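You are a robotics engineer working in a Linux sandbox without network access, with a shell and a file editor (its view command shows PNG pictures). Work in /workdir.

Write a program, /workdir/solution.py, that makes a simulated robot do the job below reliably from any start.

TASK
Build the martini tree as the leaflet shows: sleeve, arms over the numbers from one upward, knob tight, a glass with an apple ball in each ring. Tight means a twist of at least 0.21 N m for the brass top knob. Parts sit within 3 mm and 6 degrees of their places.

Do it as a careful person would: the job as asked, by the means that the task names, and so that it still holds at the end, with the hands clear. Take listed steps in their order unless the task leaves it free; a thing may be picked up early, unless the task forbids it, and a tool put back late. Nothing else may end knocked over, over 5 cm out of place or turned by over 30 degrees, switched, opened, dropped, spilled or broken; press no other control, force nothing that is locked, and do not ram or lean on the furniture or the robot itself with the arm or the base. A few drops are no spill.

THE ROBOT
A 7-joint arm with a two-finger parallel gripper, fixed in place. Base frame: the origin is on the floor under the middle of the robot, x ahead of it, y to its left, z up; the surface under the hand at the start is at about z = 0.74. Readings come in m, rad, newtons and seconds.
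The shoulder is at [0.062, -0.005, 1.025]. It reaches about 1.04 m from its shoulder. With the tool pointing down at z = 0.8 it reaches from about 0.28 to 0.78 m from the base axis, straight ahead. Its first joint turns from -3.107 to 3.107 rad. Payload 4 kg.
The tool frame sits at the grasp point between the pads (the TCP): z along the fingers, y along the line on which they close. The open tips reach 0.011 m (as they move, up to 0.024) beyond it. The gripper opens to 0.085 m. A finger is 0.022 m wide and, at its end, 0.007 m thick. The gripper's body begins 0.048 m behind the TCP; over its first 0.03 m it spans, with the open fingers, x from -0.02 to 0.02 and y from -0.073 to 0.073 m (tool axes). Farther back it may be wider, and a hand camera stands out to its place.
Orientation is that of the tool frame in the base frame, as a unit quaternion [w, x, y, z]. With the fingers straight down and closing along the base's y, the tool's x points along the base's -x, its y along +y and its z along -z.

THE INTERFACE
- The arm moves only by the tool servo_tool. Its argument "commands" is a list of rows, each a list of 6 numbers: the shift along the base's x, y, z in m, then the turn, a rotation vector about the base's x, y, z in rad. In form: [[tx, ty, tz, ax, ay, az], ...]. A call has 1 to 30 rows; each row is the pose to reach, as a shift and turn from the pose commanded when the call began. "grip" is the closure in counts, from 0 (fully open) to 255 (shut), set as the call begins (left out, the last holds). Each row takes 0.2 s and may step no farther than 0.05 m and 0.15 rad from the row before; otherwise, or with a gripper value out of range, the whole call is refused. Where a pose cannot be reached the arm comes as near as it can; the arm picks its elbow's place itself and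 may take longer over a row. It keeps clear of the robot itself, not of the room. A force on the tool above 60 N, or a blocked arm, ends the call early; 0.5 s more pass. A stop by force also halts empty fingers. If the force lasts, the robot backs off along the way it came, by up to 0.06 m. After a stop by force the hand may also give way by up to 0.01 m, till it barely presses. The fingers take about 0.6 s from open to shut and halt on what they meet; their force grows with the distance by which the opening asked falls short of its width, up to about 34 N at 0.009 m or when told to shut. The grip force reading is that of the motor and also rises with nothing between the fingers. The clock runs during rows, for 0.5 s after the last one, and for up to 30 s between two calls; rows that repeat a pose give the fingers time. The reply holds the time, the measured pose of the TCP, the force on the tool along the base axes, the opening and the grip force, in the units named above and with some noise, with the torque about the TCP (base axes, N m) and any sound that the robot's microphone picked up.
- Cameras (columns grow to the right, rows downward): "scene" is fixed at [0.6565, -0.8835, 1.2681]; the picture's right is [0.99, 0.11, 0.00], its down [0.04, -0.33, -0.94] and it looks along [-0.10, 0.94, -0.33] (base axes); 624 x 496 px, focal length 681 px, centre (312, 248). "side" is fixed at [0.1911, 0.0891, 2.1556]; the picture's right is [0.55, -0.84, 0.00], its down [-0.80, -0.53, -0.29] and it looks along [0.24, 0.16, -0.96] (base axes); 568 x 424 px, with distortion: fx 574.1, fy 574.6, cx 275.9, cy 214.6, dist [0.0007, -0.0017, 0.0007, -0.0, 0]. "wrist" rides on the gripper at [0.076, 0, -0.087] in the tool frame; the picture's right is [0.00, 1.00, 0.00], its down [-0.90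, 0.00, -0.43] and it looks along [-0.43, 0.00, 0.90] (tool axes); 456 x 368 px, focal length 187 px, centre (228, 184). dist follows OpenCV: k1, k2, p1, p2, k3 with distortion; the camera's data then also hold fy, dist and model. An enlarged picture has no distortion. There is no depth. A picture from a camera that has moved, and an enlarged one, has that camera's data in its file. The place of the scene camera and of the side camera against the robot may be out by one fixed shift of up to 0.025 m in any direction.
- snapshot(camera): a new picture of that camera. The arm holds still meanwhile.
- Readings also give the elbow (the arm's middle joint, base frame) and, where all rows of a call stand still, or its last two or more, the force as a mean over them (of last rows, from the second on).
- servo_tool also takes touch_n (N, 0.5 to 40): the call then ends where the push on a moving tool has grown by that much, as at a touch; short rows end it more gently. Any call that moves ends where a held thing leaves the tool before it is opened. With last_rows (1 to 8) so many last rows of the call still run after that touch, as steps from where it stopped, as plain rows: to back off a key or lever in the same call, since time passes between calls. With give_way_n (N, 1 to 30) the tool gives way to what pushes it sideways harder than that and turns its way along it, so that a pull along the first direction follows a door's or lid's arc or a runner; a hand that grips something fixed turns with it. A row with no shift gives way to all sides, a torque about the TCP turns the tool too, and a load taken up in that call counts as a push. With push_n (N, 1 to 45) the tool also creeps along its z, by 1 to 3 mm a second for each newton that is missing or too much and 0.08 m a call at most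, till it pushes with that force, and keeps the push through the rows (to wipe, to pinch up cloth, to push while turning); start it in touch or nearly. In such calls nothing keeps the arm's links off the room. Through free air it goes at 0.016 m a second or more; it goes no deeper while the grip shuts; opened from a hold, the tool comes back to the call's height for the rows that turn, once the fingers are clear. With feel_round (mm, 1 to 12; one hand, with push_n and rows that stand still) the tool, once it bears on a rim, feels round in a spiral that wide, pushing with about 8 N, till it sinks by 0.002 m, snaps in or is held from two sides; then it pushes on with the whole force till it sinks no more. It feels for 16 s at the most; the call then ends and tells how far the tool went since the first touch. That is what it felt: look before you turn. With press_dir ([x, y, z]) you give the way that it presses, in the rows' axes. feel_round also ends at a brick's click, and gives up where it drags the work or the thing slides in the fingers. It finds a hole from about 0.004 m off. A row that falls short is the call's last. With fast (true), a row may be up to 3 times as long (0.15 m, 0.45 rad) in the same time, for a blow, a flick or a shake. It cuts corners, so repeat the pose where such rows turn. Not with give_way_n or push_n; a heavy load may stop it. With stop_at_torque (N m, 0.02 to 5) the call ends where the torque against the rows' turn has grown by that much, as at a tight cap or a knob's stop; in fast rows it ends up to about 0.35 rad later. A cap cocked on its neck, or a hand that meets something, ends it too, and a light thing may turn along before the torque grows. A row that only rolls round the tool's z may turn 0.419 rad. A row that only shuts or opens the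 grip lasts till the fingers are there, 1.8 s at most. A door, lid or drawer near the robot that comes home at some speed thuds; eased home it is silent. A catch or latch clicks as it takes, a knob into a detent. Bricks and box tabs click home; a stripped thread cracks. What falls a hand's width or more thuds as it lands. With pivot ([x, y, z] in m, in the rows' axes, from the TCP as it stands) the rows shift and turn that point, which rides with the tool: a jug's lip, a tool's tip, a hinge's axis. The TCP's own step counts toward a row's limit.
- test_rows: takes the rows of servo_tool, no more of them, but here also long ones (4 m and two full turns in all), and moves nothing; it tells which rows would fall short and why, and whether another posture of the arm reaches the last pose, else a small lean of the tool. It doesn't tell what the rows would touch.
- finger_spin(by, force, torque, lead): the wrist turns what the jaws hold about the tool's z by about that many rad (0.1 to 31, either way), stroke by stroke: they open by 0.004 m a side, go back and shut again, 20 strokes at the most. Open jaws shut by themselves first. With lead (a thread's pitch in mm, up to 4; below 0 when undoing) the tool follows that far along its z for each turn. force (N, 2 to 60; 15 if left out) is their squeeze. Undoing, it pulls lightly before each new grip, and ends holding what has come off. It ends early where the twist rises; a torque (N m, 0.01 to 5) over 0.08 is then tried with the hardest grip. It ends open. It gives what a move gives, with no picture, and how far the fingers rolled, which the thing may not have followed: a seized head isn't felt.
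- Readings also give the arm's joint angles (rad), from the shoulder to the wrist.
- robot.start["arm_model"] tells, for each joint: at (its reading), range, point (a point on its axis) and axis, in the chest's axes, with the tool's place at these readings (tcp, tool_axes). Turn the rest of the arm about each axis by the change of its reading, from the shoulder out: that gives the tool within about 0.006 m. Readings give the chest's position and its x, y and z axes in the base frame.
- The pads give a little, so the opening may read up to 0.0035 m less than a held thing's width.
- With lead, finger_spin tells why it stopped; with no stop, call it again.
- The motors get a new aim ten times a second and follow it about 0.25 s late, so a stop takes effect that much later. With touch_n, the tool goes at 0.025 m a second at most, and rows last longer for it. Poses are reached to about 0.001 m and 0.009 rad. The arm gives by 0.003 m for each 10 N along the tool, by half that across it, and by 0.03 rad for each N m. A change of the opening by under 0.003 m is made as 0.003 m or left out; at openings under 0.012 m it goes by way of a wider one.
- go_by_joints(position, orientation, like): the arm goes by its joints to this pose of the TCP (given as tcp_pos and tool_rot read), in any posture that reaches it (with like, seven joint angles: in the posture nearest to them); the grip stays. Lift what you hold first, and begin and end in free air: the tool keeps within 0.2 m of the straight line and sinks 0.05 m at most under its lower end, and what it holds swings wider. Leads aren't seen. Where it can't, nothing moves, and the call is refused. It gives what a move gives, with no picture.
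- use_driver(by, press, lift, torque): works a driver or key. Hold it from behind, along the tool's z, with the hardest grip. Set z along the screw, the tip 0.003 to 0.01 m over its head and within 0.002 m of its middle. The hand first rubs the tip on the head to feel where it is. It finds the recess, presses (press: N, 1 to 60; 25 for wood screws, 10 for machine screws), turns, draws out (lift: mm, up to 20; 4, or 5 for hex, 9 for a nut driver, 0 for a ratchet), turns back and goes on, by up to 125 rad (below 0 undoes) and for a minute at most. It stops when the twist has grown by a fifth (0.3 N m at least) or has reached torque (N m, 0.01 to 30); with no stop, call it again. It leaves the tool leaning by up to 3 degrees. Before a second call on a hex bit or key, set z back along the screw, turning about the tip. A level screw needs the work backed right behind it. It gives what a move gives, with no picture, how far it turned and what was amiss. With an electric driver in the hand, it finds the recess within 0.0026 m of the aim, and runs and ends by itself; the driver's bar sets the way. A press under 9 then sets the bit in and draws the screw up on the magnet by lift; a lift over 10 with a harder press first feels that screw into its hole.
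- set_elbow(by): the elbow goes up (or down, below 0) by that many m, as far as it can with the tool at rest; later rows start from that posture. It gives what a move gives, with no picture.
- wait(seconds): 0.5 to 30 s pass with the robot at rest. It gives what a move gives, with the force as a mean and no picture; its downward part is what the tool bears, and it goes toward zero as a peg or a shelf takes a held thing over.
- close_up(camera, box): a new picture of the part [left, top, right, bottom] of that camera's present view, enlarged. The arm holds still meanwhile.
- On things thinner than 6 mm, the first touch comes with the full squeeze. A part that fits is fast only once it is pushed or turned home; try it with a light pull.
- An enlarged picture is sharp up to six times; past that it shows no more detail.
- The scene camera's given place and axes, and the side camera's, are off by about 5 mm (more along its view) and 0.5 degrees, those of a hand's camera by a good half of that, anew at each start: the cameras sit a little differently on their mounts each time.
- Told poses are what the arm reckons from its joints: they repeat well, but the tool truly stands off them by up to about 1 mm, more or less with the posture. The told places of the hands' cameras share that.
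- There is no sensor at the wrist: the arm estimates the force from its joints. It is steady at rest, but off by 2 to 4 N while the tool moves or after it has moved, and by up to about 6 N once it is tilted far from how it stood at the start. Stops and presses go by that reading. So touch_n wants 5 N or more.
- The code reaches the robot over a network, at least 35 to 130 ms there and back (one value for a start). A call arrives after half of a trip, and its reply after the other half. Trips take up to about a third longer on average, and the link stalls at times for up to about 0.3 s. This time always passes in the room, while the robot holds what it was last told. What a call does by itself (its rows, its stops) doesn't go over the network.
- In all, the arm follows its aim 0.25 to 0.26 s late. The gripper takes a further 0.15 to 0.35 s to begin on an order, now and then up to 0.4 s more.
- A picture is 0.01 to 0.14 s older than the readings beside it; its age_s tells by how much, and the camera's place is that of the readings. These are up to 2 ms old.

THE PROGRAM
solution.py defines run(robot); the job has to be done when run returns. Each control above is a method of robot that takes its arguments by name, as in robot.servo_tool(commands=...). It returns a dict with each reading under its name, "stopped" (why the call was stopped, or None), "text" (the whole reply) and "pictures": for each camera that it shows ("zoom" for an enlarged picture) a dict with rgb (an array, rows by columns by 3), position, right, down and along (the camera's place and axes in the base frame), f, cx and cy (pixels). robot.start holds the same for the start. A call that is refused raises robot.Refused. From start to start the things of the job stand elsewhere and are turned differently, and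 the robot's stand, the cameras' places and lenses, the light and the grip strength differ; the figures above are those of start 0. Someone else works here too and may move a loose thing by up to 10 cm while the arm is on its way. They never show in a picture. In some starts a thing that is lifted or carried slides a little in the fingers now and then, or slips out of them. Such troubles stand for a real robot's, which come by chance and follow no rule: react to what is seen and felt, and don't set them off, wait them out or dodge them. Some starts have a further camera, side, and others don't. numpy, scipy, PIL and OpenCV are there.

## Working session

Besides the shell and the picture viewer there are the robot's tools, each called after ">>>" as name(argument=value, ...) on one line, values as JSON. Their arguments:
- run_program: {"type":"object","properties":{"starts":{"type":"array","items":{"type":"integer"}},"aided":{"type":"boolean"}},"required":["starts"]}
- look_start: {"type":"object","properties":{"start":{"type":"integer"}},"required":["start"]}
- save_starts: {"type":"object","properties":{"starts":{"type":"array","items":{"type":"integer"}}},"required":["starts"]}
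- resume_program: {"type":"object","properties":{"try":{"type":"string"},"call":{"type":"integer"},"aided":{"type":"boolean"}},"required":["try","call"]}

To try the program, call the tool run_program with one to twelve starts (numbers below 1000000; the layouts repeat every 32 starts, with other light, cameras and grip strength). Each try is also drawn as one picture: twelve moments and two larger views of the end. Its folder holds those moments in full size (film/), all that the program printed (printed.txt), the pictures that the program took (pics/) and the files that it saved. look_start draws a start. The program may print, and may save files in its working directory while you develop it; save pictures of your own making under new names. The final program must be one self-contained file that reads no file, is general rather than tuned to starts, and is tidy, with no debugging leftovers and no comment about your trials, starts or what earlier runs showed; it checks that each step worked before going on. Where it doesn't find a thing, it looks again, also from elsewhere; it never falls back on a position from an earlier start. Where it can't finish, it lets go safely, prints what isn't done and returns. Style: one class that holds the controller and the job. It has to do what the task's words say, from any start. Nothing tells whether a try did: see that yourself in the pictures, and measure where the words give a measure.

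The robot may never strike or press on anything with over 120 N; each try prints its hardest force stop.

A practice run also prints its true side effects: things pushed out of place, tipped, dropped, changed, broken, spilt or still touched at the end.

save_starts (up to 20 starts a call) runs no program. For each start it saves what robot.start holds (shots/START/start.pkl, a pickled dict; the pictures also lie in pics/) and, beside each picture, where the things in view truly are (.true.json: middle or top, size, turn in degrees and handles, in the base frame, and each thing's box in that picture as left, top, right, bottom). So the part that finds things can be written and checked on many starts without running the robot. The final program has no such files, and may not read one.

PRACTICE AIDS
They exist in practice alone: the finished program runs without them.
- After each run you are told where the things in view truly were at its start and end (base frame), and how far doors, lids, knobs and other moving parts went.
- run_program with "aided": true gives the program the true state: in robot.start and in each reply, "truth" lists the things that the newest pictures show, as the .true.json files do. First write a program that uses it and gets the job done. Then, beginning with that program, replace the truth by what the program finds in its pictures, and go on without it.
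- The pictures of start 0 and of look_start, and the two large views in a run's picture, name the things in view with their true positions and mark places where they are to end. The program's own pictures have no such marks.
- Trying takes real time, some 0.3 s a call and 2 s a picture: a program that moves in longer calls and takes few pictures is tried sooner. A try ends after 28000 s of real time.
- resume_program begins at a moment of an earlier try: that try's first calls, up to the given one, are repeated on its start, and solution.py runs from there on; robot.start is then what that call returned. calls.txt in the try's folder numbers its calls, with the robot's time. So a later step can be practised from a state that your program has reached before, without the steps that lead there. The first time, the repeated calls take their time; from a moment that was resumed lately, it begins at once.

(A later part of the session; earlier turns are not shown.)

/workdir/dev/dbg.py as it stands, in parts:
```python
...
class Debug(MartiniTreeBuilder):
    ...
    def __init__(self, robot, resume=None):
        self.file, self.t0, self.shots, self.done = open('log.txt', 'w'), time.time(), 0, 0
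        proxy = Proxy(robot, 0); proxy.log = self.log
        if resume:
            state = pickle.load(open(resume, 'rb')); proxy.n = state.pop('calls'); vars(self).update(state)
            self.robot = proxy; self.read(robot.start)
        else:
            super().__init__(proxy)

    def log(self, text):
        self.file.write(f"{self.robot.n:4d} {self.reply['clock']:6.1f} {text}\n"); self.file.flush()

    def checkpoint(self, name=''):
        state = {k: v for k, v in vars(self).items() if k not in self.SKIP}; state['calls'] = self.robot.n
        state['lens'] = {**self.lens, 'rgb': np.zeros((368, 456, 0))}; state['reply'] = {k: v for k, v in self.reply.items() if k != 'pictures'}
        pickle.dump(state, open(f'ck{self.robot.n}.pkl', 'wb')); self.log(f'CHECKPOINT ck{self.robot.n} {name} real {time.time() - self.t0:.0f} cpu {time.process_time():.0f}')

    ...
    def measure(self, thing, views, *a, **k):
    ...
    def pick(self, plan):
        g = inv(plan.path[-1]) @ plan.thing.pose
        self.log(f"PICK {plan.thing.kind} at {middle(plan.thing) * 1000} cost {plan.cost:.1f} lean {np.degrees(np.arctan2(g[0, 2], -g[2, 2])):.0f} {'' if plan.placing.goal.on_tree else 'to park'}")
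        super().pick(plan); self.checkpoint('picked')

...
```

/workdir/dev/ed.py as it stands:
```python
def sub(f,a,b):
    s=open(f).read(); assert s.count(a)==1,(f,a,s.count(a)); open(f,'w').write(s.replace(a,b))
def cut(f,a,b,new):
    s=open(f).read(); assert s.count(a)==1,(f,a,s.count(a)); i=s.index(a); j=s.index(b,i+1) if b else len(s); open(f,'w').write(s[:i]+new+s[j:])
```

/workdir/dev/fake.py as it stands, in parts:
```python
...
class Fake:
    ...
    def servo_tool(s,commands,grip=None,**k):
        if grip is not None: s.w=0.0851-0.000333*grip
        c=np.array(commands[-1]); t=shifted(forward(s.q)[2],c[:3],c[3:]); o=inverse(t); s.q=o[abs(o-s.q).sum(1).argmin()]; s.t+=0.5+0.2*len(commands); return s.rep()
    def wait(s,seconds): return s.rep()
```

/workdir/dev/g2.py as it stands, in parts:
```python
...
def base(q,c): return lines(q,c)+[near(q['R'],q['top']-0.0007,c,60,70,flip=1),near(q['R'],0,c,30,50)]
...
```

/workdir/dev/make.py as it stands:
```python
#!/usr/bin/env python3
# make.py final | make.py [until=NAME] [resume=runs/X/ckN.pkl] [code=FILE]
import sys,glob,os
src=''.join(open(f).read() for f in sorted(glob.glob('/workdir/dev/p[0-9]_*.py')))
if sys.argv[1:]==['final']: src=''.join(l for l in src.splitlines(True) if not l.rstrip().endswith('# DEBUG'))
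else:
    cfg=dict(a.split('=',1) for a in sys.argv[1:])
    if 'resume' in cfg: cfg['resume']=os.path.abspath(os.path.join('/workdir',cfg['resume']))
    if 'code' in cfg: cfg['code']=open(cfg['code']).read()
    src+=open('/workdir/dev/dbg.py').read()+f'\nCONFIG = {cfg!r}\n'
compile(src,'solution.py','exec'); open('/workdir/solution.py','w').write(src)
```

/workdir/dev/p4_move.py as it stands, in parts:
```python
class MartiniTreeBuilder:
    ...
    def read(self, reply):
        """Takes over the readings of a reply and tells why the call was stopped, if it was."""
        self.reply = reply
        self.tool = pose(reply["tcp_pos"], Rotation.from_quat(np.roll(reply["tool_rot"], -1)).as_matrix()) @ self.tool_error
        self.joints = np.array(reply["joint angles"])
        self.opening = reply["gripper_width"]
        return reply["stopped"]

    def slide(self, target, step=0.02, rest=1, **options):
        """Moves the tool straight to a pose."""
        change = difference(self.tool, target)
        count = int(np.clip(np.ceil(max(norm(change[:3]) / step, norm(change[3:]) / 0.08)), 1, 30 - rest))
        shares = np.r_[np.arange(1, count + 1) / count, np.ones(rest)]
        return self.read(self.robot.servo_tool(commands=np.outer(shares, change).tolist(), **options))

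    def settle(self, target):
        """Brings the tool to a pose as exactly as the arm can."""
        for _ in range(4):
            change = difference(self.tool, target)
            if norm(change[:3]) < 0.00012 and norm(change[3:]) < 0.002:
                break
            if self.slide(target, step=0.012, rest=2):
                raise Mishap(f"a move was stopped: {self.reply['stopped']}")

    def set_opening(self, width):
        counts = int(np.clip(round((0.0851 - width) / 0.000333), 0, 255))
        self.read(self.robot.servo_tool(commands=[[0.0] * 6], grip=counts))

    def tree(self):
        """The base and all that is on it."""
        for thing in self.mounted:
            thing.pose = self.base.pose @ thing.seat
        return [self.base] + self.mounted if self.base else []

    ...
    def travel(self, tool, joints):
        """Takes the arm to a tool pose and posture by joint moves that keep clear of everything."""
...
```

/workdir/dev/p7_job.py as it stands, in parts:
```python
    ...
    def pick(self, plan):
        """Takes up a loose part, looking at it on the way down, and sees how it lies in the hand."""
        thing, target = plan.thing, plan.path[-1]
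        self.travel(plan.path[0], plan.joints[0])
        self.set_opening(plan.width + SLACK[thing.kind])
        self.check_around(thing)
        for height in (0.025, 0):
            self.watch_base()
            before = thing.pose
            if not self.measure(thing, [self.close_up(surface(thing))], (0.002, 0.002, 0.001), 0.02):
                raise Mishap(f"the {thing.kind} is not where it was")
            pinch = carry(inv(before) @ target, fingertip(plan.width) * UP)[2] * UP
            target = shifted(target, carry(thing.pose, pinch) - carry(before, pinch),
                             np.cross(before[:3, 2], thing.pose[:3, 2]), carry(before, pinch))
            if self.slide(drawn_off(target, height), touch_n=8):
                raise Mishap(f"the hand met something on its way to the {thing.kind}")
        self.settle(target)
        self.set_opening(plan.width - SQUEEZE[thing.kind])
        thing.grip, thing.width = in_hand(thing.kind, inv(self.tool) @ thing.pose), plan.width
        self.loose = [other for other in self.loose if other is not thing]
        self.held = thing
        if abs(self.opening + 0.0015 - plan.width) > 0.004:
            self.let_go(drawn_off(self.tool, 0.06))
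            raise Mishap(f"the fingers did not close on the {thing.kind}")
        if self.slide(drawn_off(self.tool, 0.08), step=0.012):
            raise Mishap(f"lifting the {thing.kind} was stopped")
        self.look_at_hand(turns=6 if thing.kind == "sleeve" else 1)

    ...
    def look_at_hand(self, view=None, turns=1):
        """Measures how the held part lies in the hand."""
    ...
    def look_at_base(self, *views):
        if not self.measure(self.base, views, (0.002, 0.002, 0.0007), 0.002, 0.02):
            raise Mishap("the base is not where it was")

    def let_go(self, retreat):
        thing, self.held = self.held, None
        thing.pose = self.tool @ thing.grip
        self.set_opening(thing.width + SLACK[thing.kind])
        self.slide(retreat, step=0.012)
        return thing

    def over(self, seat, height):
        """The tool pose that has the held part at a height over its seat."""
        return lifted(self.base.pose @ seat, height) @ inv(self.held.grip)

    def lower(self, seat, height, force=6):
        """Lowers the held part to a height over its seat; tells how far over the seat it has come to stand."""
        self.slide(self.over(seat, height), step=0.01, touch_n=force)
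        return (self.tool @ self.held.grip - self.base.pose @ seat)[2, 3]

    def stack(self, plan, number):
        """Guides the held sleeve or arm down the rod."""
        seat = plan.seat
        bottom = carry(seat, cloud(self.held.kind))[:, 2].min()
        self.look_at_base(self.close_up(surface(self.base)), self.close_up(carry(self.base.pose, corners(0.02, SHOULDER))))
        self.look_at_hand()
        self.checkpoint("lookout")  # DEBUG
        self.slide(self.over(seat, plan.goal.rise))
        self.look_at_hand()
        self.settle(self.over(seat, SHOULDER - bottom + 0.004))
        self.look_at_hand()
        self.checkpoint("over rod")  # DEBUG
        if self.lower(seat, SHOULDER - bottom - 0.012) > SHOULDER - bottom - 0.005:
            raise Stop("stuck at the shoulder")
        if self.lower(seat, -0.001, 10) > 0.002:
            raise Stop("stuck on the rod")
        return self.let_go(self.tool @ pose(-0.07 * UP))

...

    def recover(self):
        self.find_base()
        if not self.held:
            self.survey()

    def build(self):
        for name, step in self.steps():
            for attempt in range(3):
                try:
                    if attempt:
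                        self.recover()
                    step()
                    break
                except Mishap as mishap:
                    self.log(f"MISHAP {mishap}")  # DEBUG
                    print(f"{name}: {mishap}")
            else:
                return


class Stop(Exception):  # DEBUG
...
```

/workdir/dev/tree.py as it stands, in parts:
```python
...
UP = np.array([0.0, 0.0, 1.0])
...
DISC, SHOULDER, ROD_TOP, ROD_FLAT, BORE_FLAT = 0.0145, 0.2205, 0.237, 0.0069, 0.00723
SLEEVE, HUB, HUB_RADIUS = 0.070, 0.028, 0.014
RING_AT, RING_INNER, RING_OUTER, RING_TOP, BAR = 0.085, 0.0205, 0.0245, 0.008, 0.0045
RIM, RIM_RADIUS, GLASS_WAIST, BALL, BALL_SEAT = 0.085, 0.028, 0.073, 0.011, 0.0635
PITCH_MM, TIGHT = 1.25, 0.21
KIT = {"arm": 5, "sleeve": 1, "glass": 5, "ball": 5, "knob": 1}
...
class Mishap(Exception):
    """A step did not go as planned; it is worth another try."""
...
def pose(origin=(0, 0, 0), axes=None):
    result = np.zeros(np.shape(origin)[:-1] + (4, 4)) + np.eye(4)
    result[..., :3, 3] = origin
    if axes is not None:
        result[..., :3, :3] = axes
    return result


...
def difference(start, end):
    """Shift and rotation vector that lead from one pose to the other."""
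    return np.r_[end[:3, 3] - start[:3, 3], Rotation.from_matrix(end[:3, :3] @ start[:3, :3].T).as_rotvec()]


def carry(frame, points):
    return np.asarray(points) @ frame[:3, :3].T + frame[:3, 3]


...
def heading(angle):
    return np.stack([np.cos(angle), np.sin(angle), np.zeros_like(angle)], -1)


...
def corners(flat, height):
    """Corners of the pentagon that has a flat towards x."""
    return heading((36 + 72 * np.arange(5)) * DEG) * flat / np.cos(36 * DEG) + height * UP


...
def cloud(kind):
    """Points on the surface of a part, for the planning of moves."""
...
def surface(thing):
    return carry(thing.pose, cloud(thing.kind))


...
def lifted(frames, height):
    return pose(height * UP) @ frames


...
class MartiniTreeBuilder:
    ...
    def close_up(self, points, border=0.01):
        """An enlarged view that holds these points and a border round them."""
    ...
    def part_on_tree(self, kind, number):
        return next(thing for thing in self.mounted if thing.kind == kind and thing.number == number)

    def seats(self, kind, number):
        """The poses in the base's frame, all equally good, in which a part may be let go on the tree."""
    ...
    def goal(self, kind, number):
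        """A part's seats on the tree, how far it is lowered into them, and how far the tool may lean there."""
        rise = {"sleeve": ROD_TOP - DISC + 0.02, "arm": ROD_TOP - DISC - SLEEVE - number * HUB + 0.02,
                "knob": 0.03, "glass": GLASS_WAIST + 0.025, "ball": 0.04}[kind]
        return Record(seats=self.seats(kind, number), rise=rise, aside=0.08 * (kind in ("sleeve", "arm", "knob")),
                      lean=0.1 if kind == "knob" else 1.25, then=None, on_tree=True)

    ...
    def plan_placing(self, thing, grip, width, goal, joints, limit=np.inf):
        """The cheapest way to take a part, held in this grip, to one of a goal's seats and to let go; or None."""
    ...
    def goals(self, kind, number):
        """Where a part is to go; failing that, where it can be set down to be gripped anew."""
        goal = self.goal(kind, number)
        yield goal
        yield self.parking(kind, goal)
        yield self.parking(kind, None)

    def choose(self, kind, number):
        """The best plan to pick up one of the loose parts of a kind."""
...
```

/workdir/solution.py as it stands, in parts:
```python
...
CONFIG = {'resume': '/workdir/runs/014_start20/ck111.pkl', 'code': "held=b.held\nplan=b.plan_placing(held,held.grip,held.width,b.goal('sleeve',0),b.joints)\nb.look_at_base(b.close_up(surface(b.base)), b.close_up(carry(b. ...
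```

```bash
cd /workdir; grep -v "go_by_joints\|WATCH\|TEXT" runs/015_start20/log.txt | cut -c1-190
```

```text
 113  119.3 SEE 10 base 0.78  d[-0.1  0.4  0.6] r[-0.1 -0.1  0.1] at[319.2 492.  739.6] tilt 0.2
 114  119.3 SEE 11 sleeve(held) 0.88  d[ 0.7 -0.5  0.1] r[-0.1  0.   0. ] at[374.5 432.7 995.9] tilt 0.1
 115  119.3   servo_tool [-55.4  59.5   0.7  -2.5  -0.8  -1.4] {} -> p[ 326.1  486.2 1060.6] F[ 0.3  0.2 -2.5] T[15.  8. -2.] w27.6/26
 116  121.5   servo_tool [  0.4  -0.1 -33.1  -0.6  -0.5   3. ] {} -> p[ 327.3  485.5 1026.8] F[ 1.4  1.1 -1.6] T[-11.   8.  35.] w27.6/25
 117  122.7   servo_tool [-0.76  0.61  0.73  0.16 -0.82  4.69] {} -> p[ 326.   486.4 1027.7] F[ 1.  1. -2.] T[ 8.  9. 30.] w27.6/24
 118  123.6 SEE 12 sleeve(held) 0.82  d[-0.03 -0.31 -0.17] r[-0.04 -0.03  0.16] at[318.46 491.99 964.12] tilt 0.2
 118  123.6 above (0, 0): bottom [-0.47  0.24  4.02] top [-0.41  0.13]
 119  123.6   servo_tool [  0.57  -0.03 -12.01   0.85  -1.53  -7.28] {'touch_n': 6} -> p[ 326.4  486.9 1015.7] F[ 0.3  1.  -1.3] T[-3. -3. 27.] w27.6/25
 120  127.0 [0.4, 1.1, -1.3]
 120  127.0 down: bottom [ 0.04 -0.22 -7.89] top [ 0.17 -0.28]
 121  127.0   servo_tool [ 0.16 -0.52 11.89  1.81 -0.8  -0.46] {} -> p[ 326.4  485.2 1027.5] F[ 1.7  1.5 -1.2] T[ 9. -3. 16.] w27.6/25
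 122  127.9   servo_tool [ 0.16  1.68  0.18  1.16  4.35 -1.5 ] {} -> p[ 326.8  488.2 1027.4] F[ 1.6  1.2 -0.9] T[ 3. -1. 36.] w27.6/24
 123  128.8 SEE 13 sleeve(held) 0.82  d[ 0.09 -0.09  0.23] r[-0.08  0.14 -0.12] at[319.19 493.67 964.06] tilt 0.4
 123  128.8 above (0.5, 0): bottom [ 1.22 -0.48  3.96] top [ 1.43 -0.91]
 124  128.8   servo_tool [ -0.38  -1.25 -11.93   2.95  -6.04   3.78] {'touch_n': 6} -> p[ 326.3  486.6 1015.9] F[ 0.9  0.7 -1.2] T[-5.  8. 16.] w27.6/25
 125  132.2 [1.0, 0.6, -1.3]
 125  132.2 down: bottom [-0.28 -0.49 -7.49] top [-0.17 -0.33]
 126  132.2   servo_tool [ 0.11  0.34 11.46  1.65  2.25  3.07] {} -> p[ 326.9  486.7 1027.2] F[ 1.7  0.5 -1.6] T[ 4. 11. 17.] w27.6/24
 127  133.2   servo_tool [-1.29 -0.27  0.26 -6.13  1.59 -2.8 ] {} -> p[ 325.5  486.  1028.1] F[ 1.2  0.2 -2. ] T[ 0. 12.  6.] w27.6/25
 128  134.1 SEE 14 sleeve(held) 0.83  d[-0.22  0.74 -0.55] r[-0.06  0.12  0.11] at[318.02 492.33 964.18] tilt 0.2
 128  134.1 above (0, 0.8): bottom [-0.13  0.68  4.08] top [-0.04  0.59]
 129  134.1   servo_tool [  0.26  -0.34 -12.08   1.22  -1.23  -0.89] {'touch_n': 6} -> p[ 325.9  486.  1015.8] F[ 1.3  0.3 -1.4] T[ 3. 17. 29.] w27.6/25
 130  137.4 [1.4, 0.3, -1.5]
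 130  137.4 down: bottom [-0.11  0.31 -8.02] top [-0.02  0.22]
 131  137.4   servo_tool [-0.14 -0.34 12.02  1.22 -1.23 -0.89] {} -> p[ 325.4  485.9 1027.4] F[ 1.1 -0.2 -0.6] T[ 8. -2. 11.] w27.6/25
 132  138.3   servo_tool [ 1.16 -1.44  0.63  2.9  -1.95 -1.63] {} -> p[ 327.   484.3 1028.1] F[ 0.8 -0.1 -0.5] T[10. -3.  7.] w27.6/24
 133  139.3 SEE 15 sleeve(held) 0.83  d[ 0.24 -0.76  0.49] r[-0.01 -0.01 -0.04] at[319.77 489.87 964.67] tilt 0.2
 133  139.3 above (-1.2, 0): bottom [-2.59 -1.08  4.56] top [-2.49 -1.15]
 134  139.3   servo_tool [ -0.67   0.92 -12.56   1.34  -0.98  -0.28] {'touch_n': 6} -> p[ 326.   485.5 1015.9] F[-0.2  0.6 -0.2] T[ 15. -21.  15.] w27.6/25
 135  142.6 [0.0, 0.4, -0.4]
 135  142.6 down: bottom [-1.11 -0.16 -7.72] top [-1.3 -0.1]
 136  142.6   servo_tool [ 0.33 -0.29 11.73 -2.76  0.79 -0.48] {} -> p[ 326.2  484.6 1027.5] F[ 0.7  0.1 -0.2] T[ 8. -2. -6.] w27.6/25
 137  143.6   servo_tool [1.93 1.81 0.04 0.39 1.43 0.77] {} -> p[ 328.4  486.2 1027.5] F[ 0.5  0.  -0.2] T[-9. -4. -7.] w27.6/25
 138  144.5 SEE 16 sleeve(held) 0.84  d[-0.34  0.62 -0.25] r[0.26 0.19 0.13] at[320.87 492.61 963.81] tilt 0.1
 138  144.5 above (0, -1.8): bottom [ 0.16 -2.17  3.7 ] top [-0.13 -2.3 ]
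 139  144.5   servo_tool [ -0.03  -0.3  -11.66  -4.12  -1.86  -1.53] {'touch_n': 6} -> p[ 326.7  486.4 1015.2] F[-1.4 -0.9 -1.1] T[-7. 17. 46.] w27.6/25
 140  147.7 [-1.4, -1.1, -0.7]
 140  147.7 down: bottom [ 0.36 -0.32 -8.58] top [ 0.22 -0.71]
 141  147.7   servo_tool [ 1.57 -0.59 12.64 -2.01 -5.63  1.52] {} -> p[ 329.9  485.9 1028.3] F[ 1.2  1.  -1.4] T[ 6.  0. 11.] w27.6/25
```

```bash
cd /workdir/dev; python - <<'E'
from ed import *
cut('p4_move.py','    def slide(','    def set_opening(','''    def slide(self, target, step=0.02, **options):
        """Moves the tool straight to a pose and tells why it was stopped, if it was."""
        change = difference(self.tool, target) - self.lag
        count = int(np.clip(np.ceil(max(norm(change[:3]) / step, norm(change[3:]) / 0.08)), 1, 29))
        shares = np.r_[np.arange(1, count + 1) / count, 1]
        stopped = self.read(self.robot.servo_tool(commands=np.outer(shares, change).tolist(), **options))
        miss = difference(self.tool, target)
        self.lag = 0.7 * miss * (not stopped and norm(miss[:3]) < 0.002 and norm(miss[3:]) < 0.02)
        return stopped

    def move(self, target, **options):
        """Moves the tool straight to a pose where nothing should be in its way."""
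        if self.slide(target, **options):
            raise Mishap(self.reply["stopped"])

''')
sub('p4_move.py','''        self.read(robot.start)
''','''        self.lag = np.zeros(6)       # how far the tool stands off the pose that was commanded
        self.read(robot.start)
''')
sub('p4_move.py','''                        raise Mishap(f"a move was stopped: {self.reply['stopped']}")
                self.read(self.robot.wait(seconds=0.5))
''','''                        raise Mishap(self.reply["stopped"])
                self.read(self.robot.wait(seconds=0.5))
                self.lag = np.zeros(6)
''')
sub('p7_job.py','''        self.settle(target)
''','')
cut('p7_job.py','    def stack(','    def recover(','''    def come_over_rod(self, plan):
        """Measures the rod's top from aside, then brings the held part over it."""
        self.look_at_base(self.close_up(surface(self.base)), self.close_up(carry(self.base.pose, corners(0.012, SHOULDER))))
        self.move(self.over(plan.seat, plan.goal.rise))
        self.look_at_hand()

    def stack(self, plan, number):
        """Guides the held sleeve or arm down the rod."""
        seat = plan.seat
        entry = SHOULDER - carry(seat, cloud(self.held.kind))[:, 2].min()
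        self.come_over_rod(plan)
        for attempt in range(8):
            aim = pose(min(attempt, 1) * 0.001 * heading(2.4 * attempt)) @ seat
            self.slide(self.over(aim, entry + 0.004), touch_n=6)
            self.look_at_hand()
            self.slide(self.over(aim, entry - 0.015), step=0.003, touch_n=6)
            if self.height_over(seat) < entry - 0.01:
                break
        else:
            raise Stop("stuck at the shoulder")
        if self.lower(seat, -0.001, 10) > 0.002:
            raise Stop("stuck on the rod")
        self.let_go(self.tool @ pose(-0.07 * UP))
        return seat

    def screw_on(self, plan, number):
        """Sets the knob on the stud and turns it tight."""
        self.come_over_rod(plan)
        self.move(self.over(plan.seat, 0.004))
        self.look_at_hand()
        self.checkpoint("over stud")  # DEBUG
        self.lower(plan.seat, -0.008)
        for _ in range(6):
            self.read(self.robot.finger_spin(by=31, lead=PITCH_MM, torque=0.3))
            self.log(f"height {self.height_over(plan.seat) * 1000:.1f}")  # DEBUG
            if self.reply["stopped"]:
                break
        self.let_go(self.tool @ pose(-0.07 * UP))
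        return lifted(plan.seat, DISC + SLEEVE + KIT["arm"] * HUB - ROD_TOP)

    def hang(self, plan, number):
        """Lowers the held glass, foot first, through an arm's ring."""
        arm = self.part_on_tree("arm", number)
        for height in (GLASS_WAIST + 0.005, GLASS_WAIST - RING_TOP - 0.01):
            view = self.close_up(np.vstack([surface(arm), surface(self.held)]), 0.004)
            if not self.measure(arm, [view], (0.002, 0.002, 0.0005), 0.005):
                raise Mishap("the ring is not where it was")
            self.look_at_hand(view)
            seat = self.seats("glass", number)[plan.index]
            if self.lower(seat, height, 5) > height + 0.002:
                raise Stop("the glass did not pass the ring")
        self.look_at_hand()
        if self.lower(seat, 0, 5) > 0.002:
            raise Stop("the glass did not sink into the ring")
        self.let_go(self.tool @ pose(-0.07 * UP))
        return seat

    def fill(self, plan, number):
        """Lets the held ball into a glass."""
        glass = self.part_on_tree("glass", number)
        if not self.measure(glass, [self.close_up(surface(glass))], (0.002, 0.002, 0.001)):
            raise Mishap("the glass is not where it was")
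        self.lower(self.seats("ball", number)[plan.index], 0, 5)
        self.let_go(self.tool @ pose(-0.07 * UP))
        return pose(carry(glass.seat, BALL_SEAT * UP))

    def mount(self, kind, number):
        while True:
            if not self.held:
                self.pick(self.choose(kind, number))
            held = self.held
            plans = (self.plan_placing(held, held.grip, held.width, goal, self.joints) for goal in self.goals(kind, number))
            plan = next(filter(None, plans), None)
            if plan is None:
                raise Mishap(f"found no place for the {kind}")
            self.travel(plan.path[0], plan.joints[0])
            self.look_at_hand()
            if plan.goal.on_tree:
                handle = {"sleeve": self.stack, "arm": self.stack, "knob": self.screw_on, "glass": self.hang, "ball": self.fill}
                held.seat, held.number = handle[kind](plan, number), number
                self.mounted.append(held)
                self.tree()
                self.measure(held, [self.close_up(surface(held))], 0.001)
                return
            self.lower(plan.seat, -0.001)
            self.let_go(self.tool @ pose(-0.07 * UP))
            self.loose.append(held)
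            self.measure(held, [self.close_up(surface(held))], 0.003, 0.05, 0.2, 0.006)

    def steps(self):
        yield "the base", self.find_base
        yield "the survey", self.survey
        for kind in ("sleeve", "arm", "knob", "glass", "ball"):
            for number in range(KIT[kind]):
                yield f"{kind} {number + 1}", partial(self.mount, kind, number)

''')
cut('p7_job.py','    def lower(','    def come_over_rod(','''    def height_over(self, seat):
        return (self.tool @ self.held.grip - self.base.pose @ seat)[2, 3]

    def lower(self, seat, height, force=6):
        """Lowers the held part to a height over its seat; tells how far over the seat it has come to stand."""
        self.slide(self.over(seat, height), step=0.01, touch_n=force)
        return self.height_over(seat)

''')
sub('dbg.py',"self.robot = proxy; self.read(robot.start)","self.robot = proxy; self.read(robot.start); self.lag = np.zeros(6)")
sub('p7_job.py','''                    print(f"{name}: {mishap}")
''','''                    print(f"{name}: {mishap}")
                    if CONFIG.get("strict"): return  # DEBUG
''')
E
python make.py strict=1 resume=runs/013_start20/ck105.pkl
```

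```text
(no output)
```

>>> resume_program(try="013_start20", call=105)

```text
start 20: the program ran to its end; ended at 632 s after 264 calls; force stops 0; side effects: mt glass1 is still touched; picture: runs/016_start20/film.png
truly, at the start (base frame, m): martini tree base middle [0.319, 0.493, 0.858], turned 180.0 degrees; long brass sleeve middle [0.13, 0.641, 0.783], turned -94.0 degrees; brass tree arm middle [-0.026, 0.621, 0.762], turned 136.0 degrees; tasting glass middle [0.515, 0.436, 0.79], turned -47.0 degrees; apple ball middle [0.369, 0.259, 0.759], turned 49.0 degrees; brass tree arm middle [0.017, 0.666, 0.762], turned 136.0 degrees; tasting glass middle [0.453, 0.378, 0.79], turned -47.0 degrees; apple ball middle [0.452, 0.218, 0.759], turned 146.0 degrees; brass tree arm middle [0.059, 0.711, 0.762], turned 136.0 degrees; tasting glass middle [0.391, 0.32, 0.79], turned -47.0 degrees; apple ball middle [0.406, 0.173, 0.759], turned 143.0 degrees; brass tree arm middle [0.102, 0.756, 0.762], turned 136.0 degrees; tasting glass middle [0.67, 0.413, 0.763], turned 40.0 degrees; apple ball middle [0.424, 0.292, 0.759], turned 156.0 degrees; brass tree arm middle [0.183, 0.872, 0.759], turned 67.0 degrees; tasting glass middle [0.514, 0.313, 0.79], turned -47.0 degrees
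truly, at the end (base frame, m): martini tree base middle [0.319, 0.493, 0.858], turned 180.0 degrees; long brass sleeve middle [0.32, 0.493, 0.789], turned -126.0 degrees; brass tree arm middle [0.347, 0.455, 0.922], turned -54.0 degrees; tasting glass middle [0.515, 0.436, 0.79], turned -47.0 degrees; apple ball middle [0.369, 0.259, 0.759], turned 49.0 degrees; brass tree arm middle [0.364, 0.508, 0.95], turned 18.0 degrees; tasting glass middle [0.318, 0.578, 0.899], turned 20.0 degrees; apple ball middle [0.452, 0.218, 0.759], turned 146.0 degrees; brass tree arm middle [0.291, 0.455, 0.894], turned -126.0 degrees; tasting glass middle [0.391, 0.32, 0.79], turned -47.0 degrees; apple ball middle [0.406, 0.173, 0.759], turned 143.0 degrees; brass tree arm middle [0.274, 0.508, 0.866], turned 161.0 degrees; tasting glass middle [0.67, 0.413, 0.763], turned 40.0 degrees; apple ball middle [0.424, 0.292, 0.759], turned 156.0 degrees; brass tree arm middle [0.32, 0.541, 0.838], turned 89.0 degrees; tasting glass middle [0.514, 0.313, 0.79], turned -47.0 degrees
glass 1: the ring is not where it was
real 506 cpu 20 calls 369
```

```bash
cd /workdir; grep -v "go_by_joints\|WATCH\|TEXT stopped" runs/016_start20/log.txt | cut -c1-170 | head -90
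```

```text
 105  112.8 STEP sleeve 1
 112  120.8 SEE 10 sleeve(held) 0.88  d[ 0.9 -0.8 -0.2] r[-0.1 -0.   0.2] at[374.3 432.8 995.6] tilt 0.2
 114  120.8 SEE 11 base 0.78  d[0.1 0.6 0.2] r[-0.1 -0.1  0. ] at[319.4 492.2 739.2] tilt 0.2
 115  120.8   servo_tool [-55.3  59.4   0.6   0.9  -5.5  -0.6] {} -> p[ 325.9  486.3 1060.6] F[ 1.  -0.6 -1. ] T[27.  1.  6.] w27.6/25
 116  123.1 SEE 12 sleeve(held) 0.81  d[ 0.2  0.3 -0.2] r[-0.  -0.  -0.2] at[319.  492.5 996.7] tilt 0.2
 117  123.1   servo_tool [ -0.   -0.3 -32.5  -0.    0.4   2.8] {'touch_n': 6} -> p[ 326.6  485.7 1027.5] F[ 1.3  1.7 -1. ] T[-7.  5. 38.] w27.6/25
 118  125.3 SEE 13 sleeve(held) 0.79  d[-0.6 -0.1  0.2] r[-0.   0.   0.2] at[319.2 491.7 963.8] tilt 0.2
 119  125.3   servo_tool [  0.5   0.2 -19.2  -0.1   0.   -3. ] {'touch_n': 6} -> p[ 326.5  486.  1008.5] F[ 0.6  1.2 -0.6] T[ 6. -3. 21.] w27.6/24
 120  127.6   servo_tool [   0.1    0.1 -192.    -0.4    0.2   -0.9] {'touch_n': 10} -> p[326.4 486.1 817.5] F[-0.9 -0.2  2.8] T[ 8. -7.  1.] w27.6/25
 121  136.0   servo_tool [0. 0. 0. 0. 0. 0.] {'grip': 138} -> p[327.3 485.8 816. ] F[-0.2  0.6  0.5] T[11. -2.  1.] w38.8/0
 122  137.1   servo_tool [ 34.3 -37.2  49.5   1.6  -0.8   0.3] {} -> p[361.3 448.8 866.4] F[0.4 0.1 1. ] T[  0. -11.   4.] w38.8/0
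 123  139.1 SEE 14 sleeve 0.93  d[-0.2  0.1 -0. ] r[ 0.2  0.1 -0.1] at[319.1 492.4 753.7] tilt 0.1
 123  139.1 CHECKPOINT ck123 sleeve 1 real 25 cpu 1
 123  139.1 STEP arm 1
 123  139.1 PICK arm at [182.3 870.6 750.6] cost 0.8 lean 48 
 129  150.4   servo_tool [0. 0. 0. 0. 0. 0.] {'grip': 138} -> p[173.  820.1 861.2] F[0.9 0.7 1. ] T[ -8. -16.  20.] w38.8/0
 132  151.2 SEE 15 arm 0.86  d[ 0.  -0.   0.7] r[ 0.2 -0.1 -0. ] at[163.7 826.3 746.8] tilt 4.1
 133  151.2   servo_tool [ -3.3  -1.5 -54.1   4.4  -3.4   0. ] {'touch_n': 8} -> p[170.2 818.7 806.9] F[0.5 0.1 0. ] T[ 19. -17.   9.] w38.8/0
 135  154.4 SEE 16 arm 0.85  d[-0.1 -0.4  0.5] r[-0.1  0.1  0. ] at[163.6 826.  747.3] tilt 4.3
 136  154.4   servo_tool [ -1.6  -0.9 -24.4  -0.9   2.5  -0.9] {'touch_n': 8} -> p[168.8 818.2 783. ] F[-0.5  1.   0.4] T[-24. -19.  33.] w38.8/0
 137  156.3   servo_tool [0. 0. 0. 0. 0. 0.] {'grip': 255} -> p[168.8 818.  783.1] F[0.  0.8 0.7] T[-3. -9.  8.] w27.6/25
 138  157.5   servo_tool [ 4.9  1.9 80.1  2.2 -1.6  1.8] {} -> p[173.4 819.4 863.2] F[ 0.5  0.3 -0.4] T[ -2. -20.  20.] w27.6/25
 139  159.7 SEE 17 arm(held) 0.85  d[-0.6 -0.   0.4] r[ 0.1  0.  -0.3] at[167.6 827.2 827.7] tilt 4.3
 139  159.7 CHECKPOINT ck139 picked real 41 cpu 4
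 145  166.9 SEE 18 arm(held) 0.89  d[-0.7  0.5  0.4] r[-0.1 -0.1 -0. ] at[371.7 433.4 996.6] tilt 0.3
 147  166.9 SEE 19 base 0.81  d[-0.4  0.1  0. ] r[-0.  -0.  -0.1] at[319.  492.3 739.2] tilt 0.2
 148  166.9   servo_tool [-52.8  59.1  -0.5   1.    0.9   3.6] {} -> p[ 327.5  484.6 1030.8] F[ 0.3 -0.6 -0.8] T[ 27. -15. -13.] w27.6/24
 149  168.9 SEE 20 arm(held) 0.84  d[-0.  -0.4 -0.3] r[0.  0.1 0. ] at[319.4 492.1 995.7] tilt 0.3
 150  168.9   servo_tool [ -0.2   0.4 -32.1   0.1  -0.8  -1.7] {'touch_n': 6} -> p[326.9 484.7 998.9] F[ 1.4  0.1 -0.2] T[-14.   2.  35.] w27.6/25
 151  171.1 SEE 21 arm(held) 0.87  d[ 0.3 -0.  -0.2] r[ 0.  -0.1 -0.1] at[319.  492.2 963.6] tilt 0.3
 152  171.1   servo_tool [ -0.2   0.1 -18.9  -0.2   1.7  -0.3] {'touch_n': 6} -> p[326.7 484.7 980. ] F[ 1.7 -0.2 -1.7] T[ 7. 17. 25.] w27.6/25
 153  173.4   servo_tool [  -0.     0.1 -122.     0.6    0.8   -1.2] {'touch_n': 10} -> p[327.  484.9 858.8] F[-0.2  0.3  1.8] T[-8. 10. 16.] w27.6/25
 154  179.0   servo_tool [0. 0. 0. 0. 0. 0.] {'grip': 138} -> p[327.  485.  857.7] F[-0.3  0.4  0. ] T[-9.  6. 15.] w38.8/0
 155  180.2   servo_tool [ 34.7 -39.1  48.5   0.4   0.7   3.9] {} -> p[360.8 446.  906.7] F[ 1.7  0.1 -0.9] T[15. 16.  8.] w38.8/0
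 156  182.1 SEE 22 arm 0.85  d[-0.1  0.2 -0.7] r[-0.3  0.2 -0.1] at[318.7 492.6 823.1] tilt 0.5
 156  182.1 CHECKPOINT ck156 arm 1 real 64 cpu 5
 156  182.1 STEP arm 2
 156  182.1 PICK arm at [101.8 754.8 754.5] cost 1.3 lean 36 
 162  192.1   servo_tool [0. 0. 0. 0. 0. 0.] {'grip': 138} -> p[140.7 716.3 863.5] F[ 0.3  1.  -0.6] T[ 4. -4. 14.] w38.8/0
 165  192.8 SEE 23 arm 0.84  d[-0.1  0.2  1. ] r[-0.   0.  -0.1] at[136.1 722.2 747.5] tilt 0.1
 166  192.8   servo_tool [  0.2  -0.5 -54.1  -2.8  -0.4   0.1] {'touch_n': 8} -> p[141.1 715.8 809.5] F[1.7 1.1 0.8] T[ 7. -2. 24.] w38.8/0
 168  196.2 SEE 24 arm 0.83  d[-0.2  0.   0.2] r[-0.3  0.1 -0.1] at[135.9 722.2 747.6] tilt 0.4
 169  196.2   servo_tool [ -0.3   0.2 -24.8  -6.1   1.3   0. ] {'touch_n': 8} -> p[141.1 715.8 784.6] F[ 0.7 -0.1 -0.6] T[21.  3. 11.] w38.8/0
 170  198.2   servo_tool [0. 0. 0. 0. 0. 0.] {'grip': 255} -> p[141.2 715.9 784.8] F[ 0.7  0.2 -0.3] T[14. 13. 23.] w27.6/25
 171  199.3   servo_tool [ 0.6  0.1 80.  -0.9 -1.1  0.5] {} -> p[141.7 716.1 864.9] F[ 1.1  0.7 -1.7] T[-5.  7.  9.] w27.6/25
 172  201.4 SEE 25 arm(held) 0.90  d[-0.7 -0.7 -0.2] r[ 0.2 -0.1 -0.8] at[135.6 721.6 827.5] tilt 0.3
 172  201.4 CHECKPOINT ck172 picked real 79 cpu 8
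 178  208.8 SEE 26 arm(held) 0.91  d[-0.6  0.1  0.1] r[-0.1 -0.   0.1] at[390.5 460.3 996.4] tilt 0.3
 180  208.8 SEE 27 base 0.85  d[ 0.4 -0.4  0.5] r[0.  0.1 0.2] at[319.4 491.9 739.7] tilt 0.1
 181  208.8   servo_tool [-71.3  31.8   0.3   0.7   2.2   4.7] {} -> p[ 327.8  489.1 1034.2] F[ 1.8  0.7 -0.7] T[20. 12.  2.] w27.6/25
 182  210.8 SEE 28 arm(held) 0.91  d[-0.3  0.2 -0.2] r[ 0.  -0.  -0.1] at[319.1 491.8 996.7] tilt 0.3
 183  210.8   servo_tool [  0.3   0.  -32.4  -0.5   1.7   0.6] {'touch_n': 6} -> p[ 328.4  489.6 1001.5] F[ 1.4  0.  -0.5] T[11.  5.  9.] w27.6/25
 184  213.0 SEE 29 arm(held) 0.91  d[ 0.2 -0.4  0.5] r[-0.1 -0.   0.1] at[319.6 491.7 964.6] tilt 0.4
 185  213.0   servo_tool [ -0.2   0.3 -19.5   2.7  -0.3  -2.2] {'touch_n': 6} -> p[327.7 490.  981.9] F[ 0.7  0.6 -0.1] T[-19.   5.  18.] w27.6/25
 186  215.3   servo_tool [  0.   -0.1 -93.9   1.2  -0.7  -1.4] {'touch_n': 10} -> p[327.7 489.8 889.1] F[0.1 0.9 1.8] T[ 1. 24. 40.] w27.6/25
 187  219.8   servo_tool [0. 0. 0. 0. 0. 0.] {'grip': 138} -> p[328.2 489.4 888.2] F[ 2.4  0.9 -0.3] T[ 6. 36. 16.] w38.8/0
 188  220.9   servo_tool [ 37.1 -15.7  58.3  -6.5   7.8  12.7] {} -> p[365.3 473.9 946.4] F[1.8 0.8 0. ] T[14. 16.  3.] w38.8/0
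 189  222.9 SEE 30 arm 0.84  d[-0.3  0.4 -1.4] r[ 0.  -1.  -0.1] at[318.9 492.4 850.8] tilt 1.1
 189  222.9 CHECKPOINT ck189 arm 2 real 102 cpu 8
 189  222.9 STEP arm 3
 189  222.9 PICK arm at [ 59.  709.7 754.6] cost 1.3 lean 24 
 195  238.3   servo_tool [0. 0. 0. 0. 0. 0.] {'grip': 138} -> p[ 89.  674.3 865.1] F[-0.3  0.5  0.1] T[-21. -22.  10.] w38.8/0
 198  239.1 SEE 31 arm 0.81  d[ 0.4 -0.   0.6] r[ 0.1  0.  -0. ] at[ 93.7 676.9 747.2] tilt 0.2
 199  239.1   servo_tool [  0.8  -0.3 -54.6   1.2  -0.5   1.2] {'touch_n': 8} -> p[ 90.2 673.9 810.6] F[0.1 0.4 0.3] T[  0. -13.  17.] w38.8/0
 201  242.3 SEE 32 arm 0.79  d[-0.2 -0.1  0.2] r[ 0.1 -0.1  0. ] at[ 93.5 676.7 747.4] tilt 0.1
 202  242.3   servo_tool [ -0.4  -0.2 -24.9   2.3  -1.4   0.4] {'touch_n': 8} -> p[ 90.  674.  785.6] F[-0.4  0.3 -0.7] T[  4. -27.  11.] w38.8/0
 203  244.2   servo_tool [0. 0. 0. 0. 0. 0.] {'grip': 255} -> p[ 90.1 674.1 785.8] F[-0.3  0.3 -0.3] T[  5. -25.  10.] w27.6/25
 204  245.3   servo_tool [ 0.4  0.1 79.9 -2.2  1.2 -0.9] {} -> p[ 90.  673.9 865.9] F[ 0.2  0.  -0.6] T[ -7. -14.   3.] w27.6/25
 205  247.5 SEE 33 arm(held) 0.87  d[ 0.2 -0.2 -0.2] r[ 0.  -0.1 -0.1] at[ 93.5 676.3 827.3] tilt 0.1
 205  247.5 CHECKPOINT ck205 picked real 120 cpu 10
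 211  256.6 SEE 34 arm(held) 0.92  d[ 0.8 -2.3  0.1] r[ 0.1 -0.1 -0.1] at[593.6 139.3 800.2] tilt 0.1
 212  256.6   servo_tool [ -0.7   1.9 -61.2  -2.3   0.    1.9] {'touch_n': 6} -> p[589.8 146.9 777.7] F[ 1.1  0.9 -0.9] T[-16.  -8.  -7.] w27.6/25
 213  260.0   servo_tool [0. 0. 0. 0. 0. 0.] {'grip': 138} -> p[589.8 146.9 777.7] F[ 1.4  0.6 -1.5] T[-13. -12.  -7.] w38.8/0
 214  261.1   servo_tool [-16.6  22.6  64.2   2.2  -0.3  -4.3] {} -> p[573.3 170.1 841.7] F[-0.1  1.4 -1.9] T[-26. -30. -13.] w38.8/0
 215  263.1 SEE 35 arm 0.83  d[ 0.1 -0.3  0.7] r[-0.3 -0.1  0.2] at[592.6 140.6 739.8] tilt 0.1
 215  263.1 PICK arm at [629.  171.1 747.8] cost 0.4 lean 36 
 219  266.2   servo_tool [0. 0. 0. 0. 0. 0.] {'grip': 138} -> p[588.9 147.6 857. ] F[ 0.5  1.4 -1.8] T[-27.  -3. -32.] w38.8/0
 222  267.0 SEE 36 arm 0.79  d[-0.1 -0.1  0. ] r[0.  0.1 0. ] at[592.5 140.4 739.8] tilt 0.1
 223  267.0   servo_tool [  0.1   0.  -55.2  -3.2   1.6  -1.8] {'touch_n': 8} -> p[588.9 148.  801.5] F[ 0.2  2.3 -0.6] T[-25.  -1. -23.] w38.8/0
 225  270.2 SEE 37 arm 0.90  d[0.  0.1 0.1] r[ 0. -0. -0.] at[592.5 140.5 740. ] tilt 0.1
 226  270.2   servo_tool [  0.   -0.  -24.8   2.    0.7  -1. ] {'touch_n': 8} -> p[588.6 147.6 776.3] F[ 0.1  2.9 -0.8] T[-25.  -4. -37.] w38.8/0
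 227  272.2   servo_tool [0. 0. 0. 0. 0. 0.] {'grip': 255} -> p[588.5 147.6 776.1] F[-0.7  2.6 -1.1] T[-44. -10. -16.] w27.6/25
 228  273.3   servo_tool [-0.   0.1 79.6 -4.4 -2.3  2.4] {} -> p[588.7 147.9 855.9] F[-0.7  1.3 -2.7] T[-14. -28. -28.] w27.6/24
 229  275.6 SEE 38 arm(held) 0.88  d[-1.3 -0.7 -0.2] r[ 0.1  0.  -0.2] at[591.5 140.1 819.6] tilt 0.0
 229  275.6 CHECKPOINT ck229 picked real 145 cpu 12
 236  292.0 SEE 39 arm(held) 0.90  d[-0.7 -2.8 -0.2] r[-0.1 -0.3 -0.1] at[373.5 432.  996.5] tilt 0.4
 238  292.0 SEE 40 base 0.88  d[-0.2  0.2  0. ] r[ 0.  0. -0.] at[319.2 492.1 739.7] tilt 0.1
 239  292.0   servo_tool [-54.4  60.2   0.1   2.1   4.1   5.4] {} -> p[ 324.3  488.5 1033.9] F[ 0.7  0.4 -0.5] T[  9. -13.  -6.] w27.6/25
 240  294.1 SEE 41 arm(held) 0.88  d[-0.2 -0.1  0.1] r[ 0.1  0.1 -0. ] at[318.9 492.5 997.5] tilt 0.3
 241  294.1   servo_tool [  0.2   0.1 -32.8  -2.5  -0.2  -0.3] {'touch_n': 6} -> p[ 324.3  488.3 1000.3] F[ 0.9  0.8 -0.1] T[-12.  -8.  36.] w27.6/25
```

```bash
cd /workdir; ls; ls dev; wc -l dev/p[0-9]_*.py
```

```text
dev
pics
runs
shots
solution.py
start0
__pycache__
base.pkl
cal.pkl
collect.py
d.npy
data.py
dbg.py
e1.py
e2.py
ed.py
explib.py
fake.py
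g1.py
g2.py
g3.py
g4.py
geo.py
lib.py
make.py
mont.py
montage.py
p1_head.py
p2_see.py
p3_grip.py
p4_move.py
p5_look.py
p6_plan.py
p7_job.py
par.pkl
room.pkl
see.py
stock0.pkl
stock12.pkl
stock14.pkl
stock17.pkl
stock20.pkl
stock24.pkl
stock25.pkl
stock27.pkl
stock3.pkl
stock5.pkl
stock9.pkl
t.png
t2.png
t_base.py
t_board.py
t_cal.py
t_cal2.py
t_col.py
t_dbg.py
t_fin.py
t_fin2.py
t_fin3.py
t_hand.py
t_knob.py
t_plan.py
t_pole.py
t_route.py
t_scan.py
t_stock.py
t_surv.py
t_tab.py
t_wall.py
tree.py
truths.py
x1.py
  396 dev/p1_head.py
  402 dev/p2_see.py
   55 dev/p3_grip.py
  182 dev/p4_move.py
  182 dev/p5_look.py
  131 dev/p6_plan.py
  198 dev/p7_job.py
 1546 total
```

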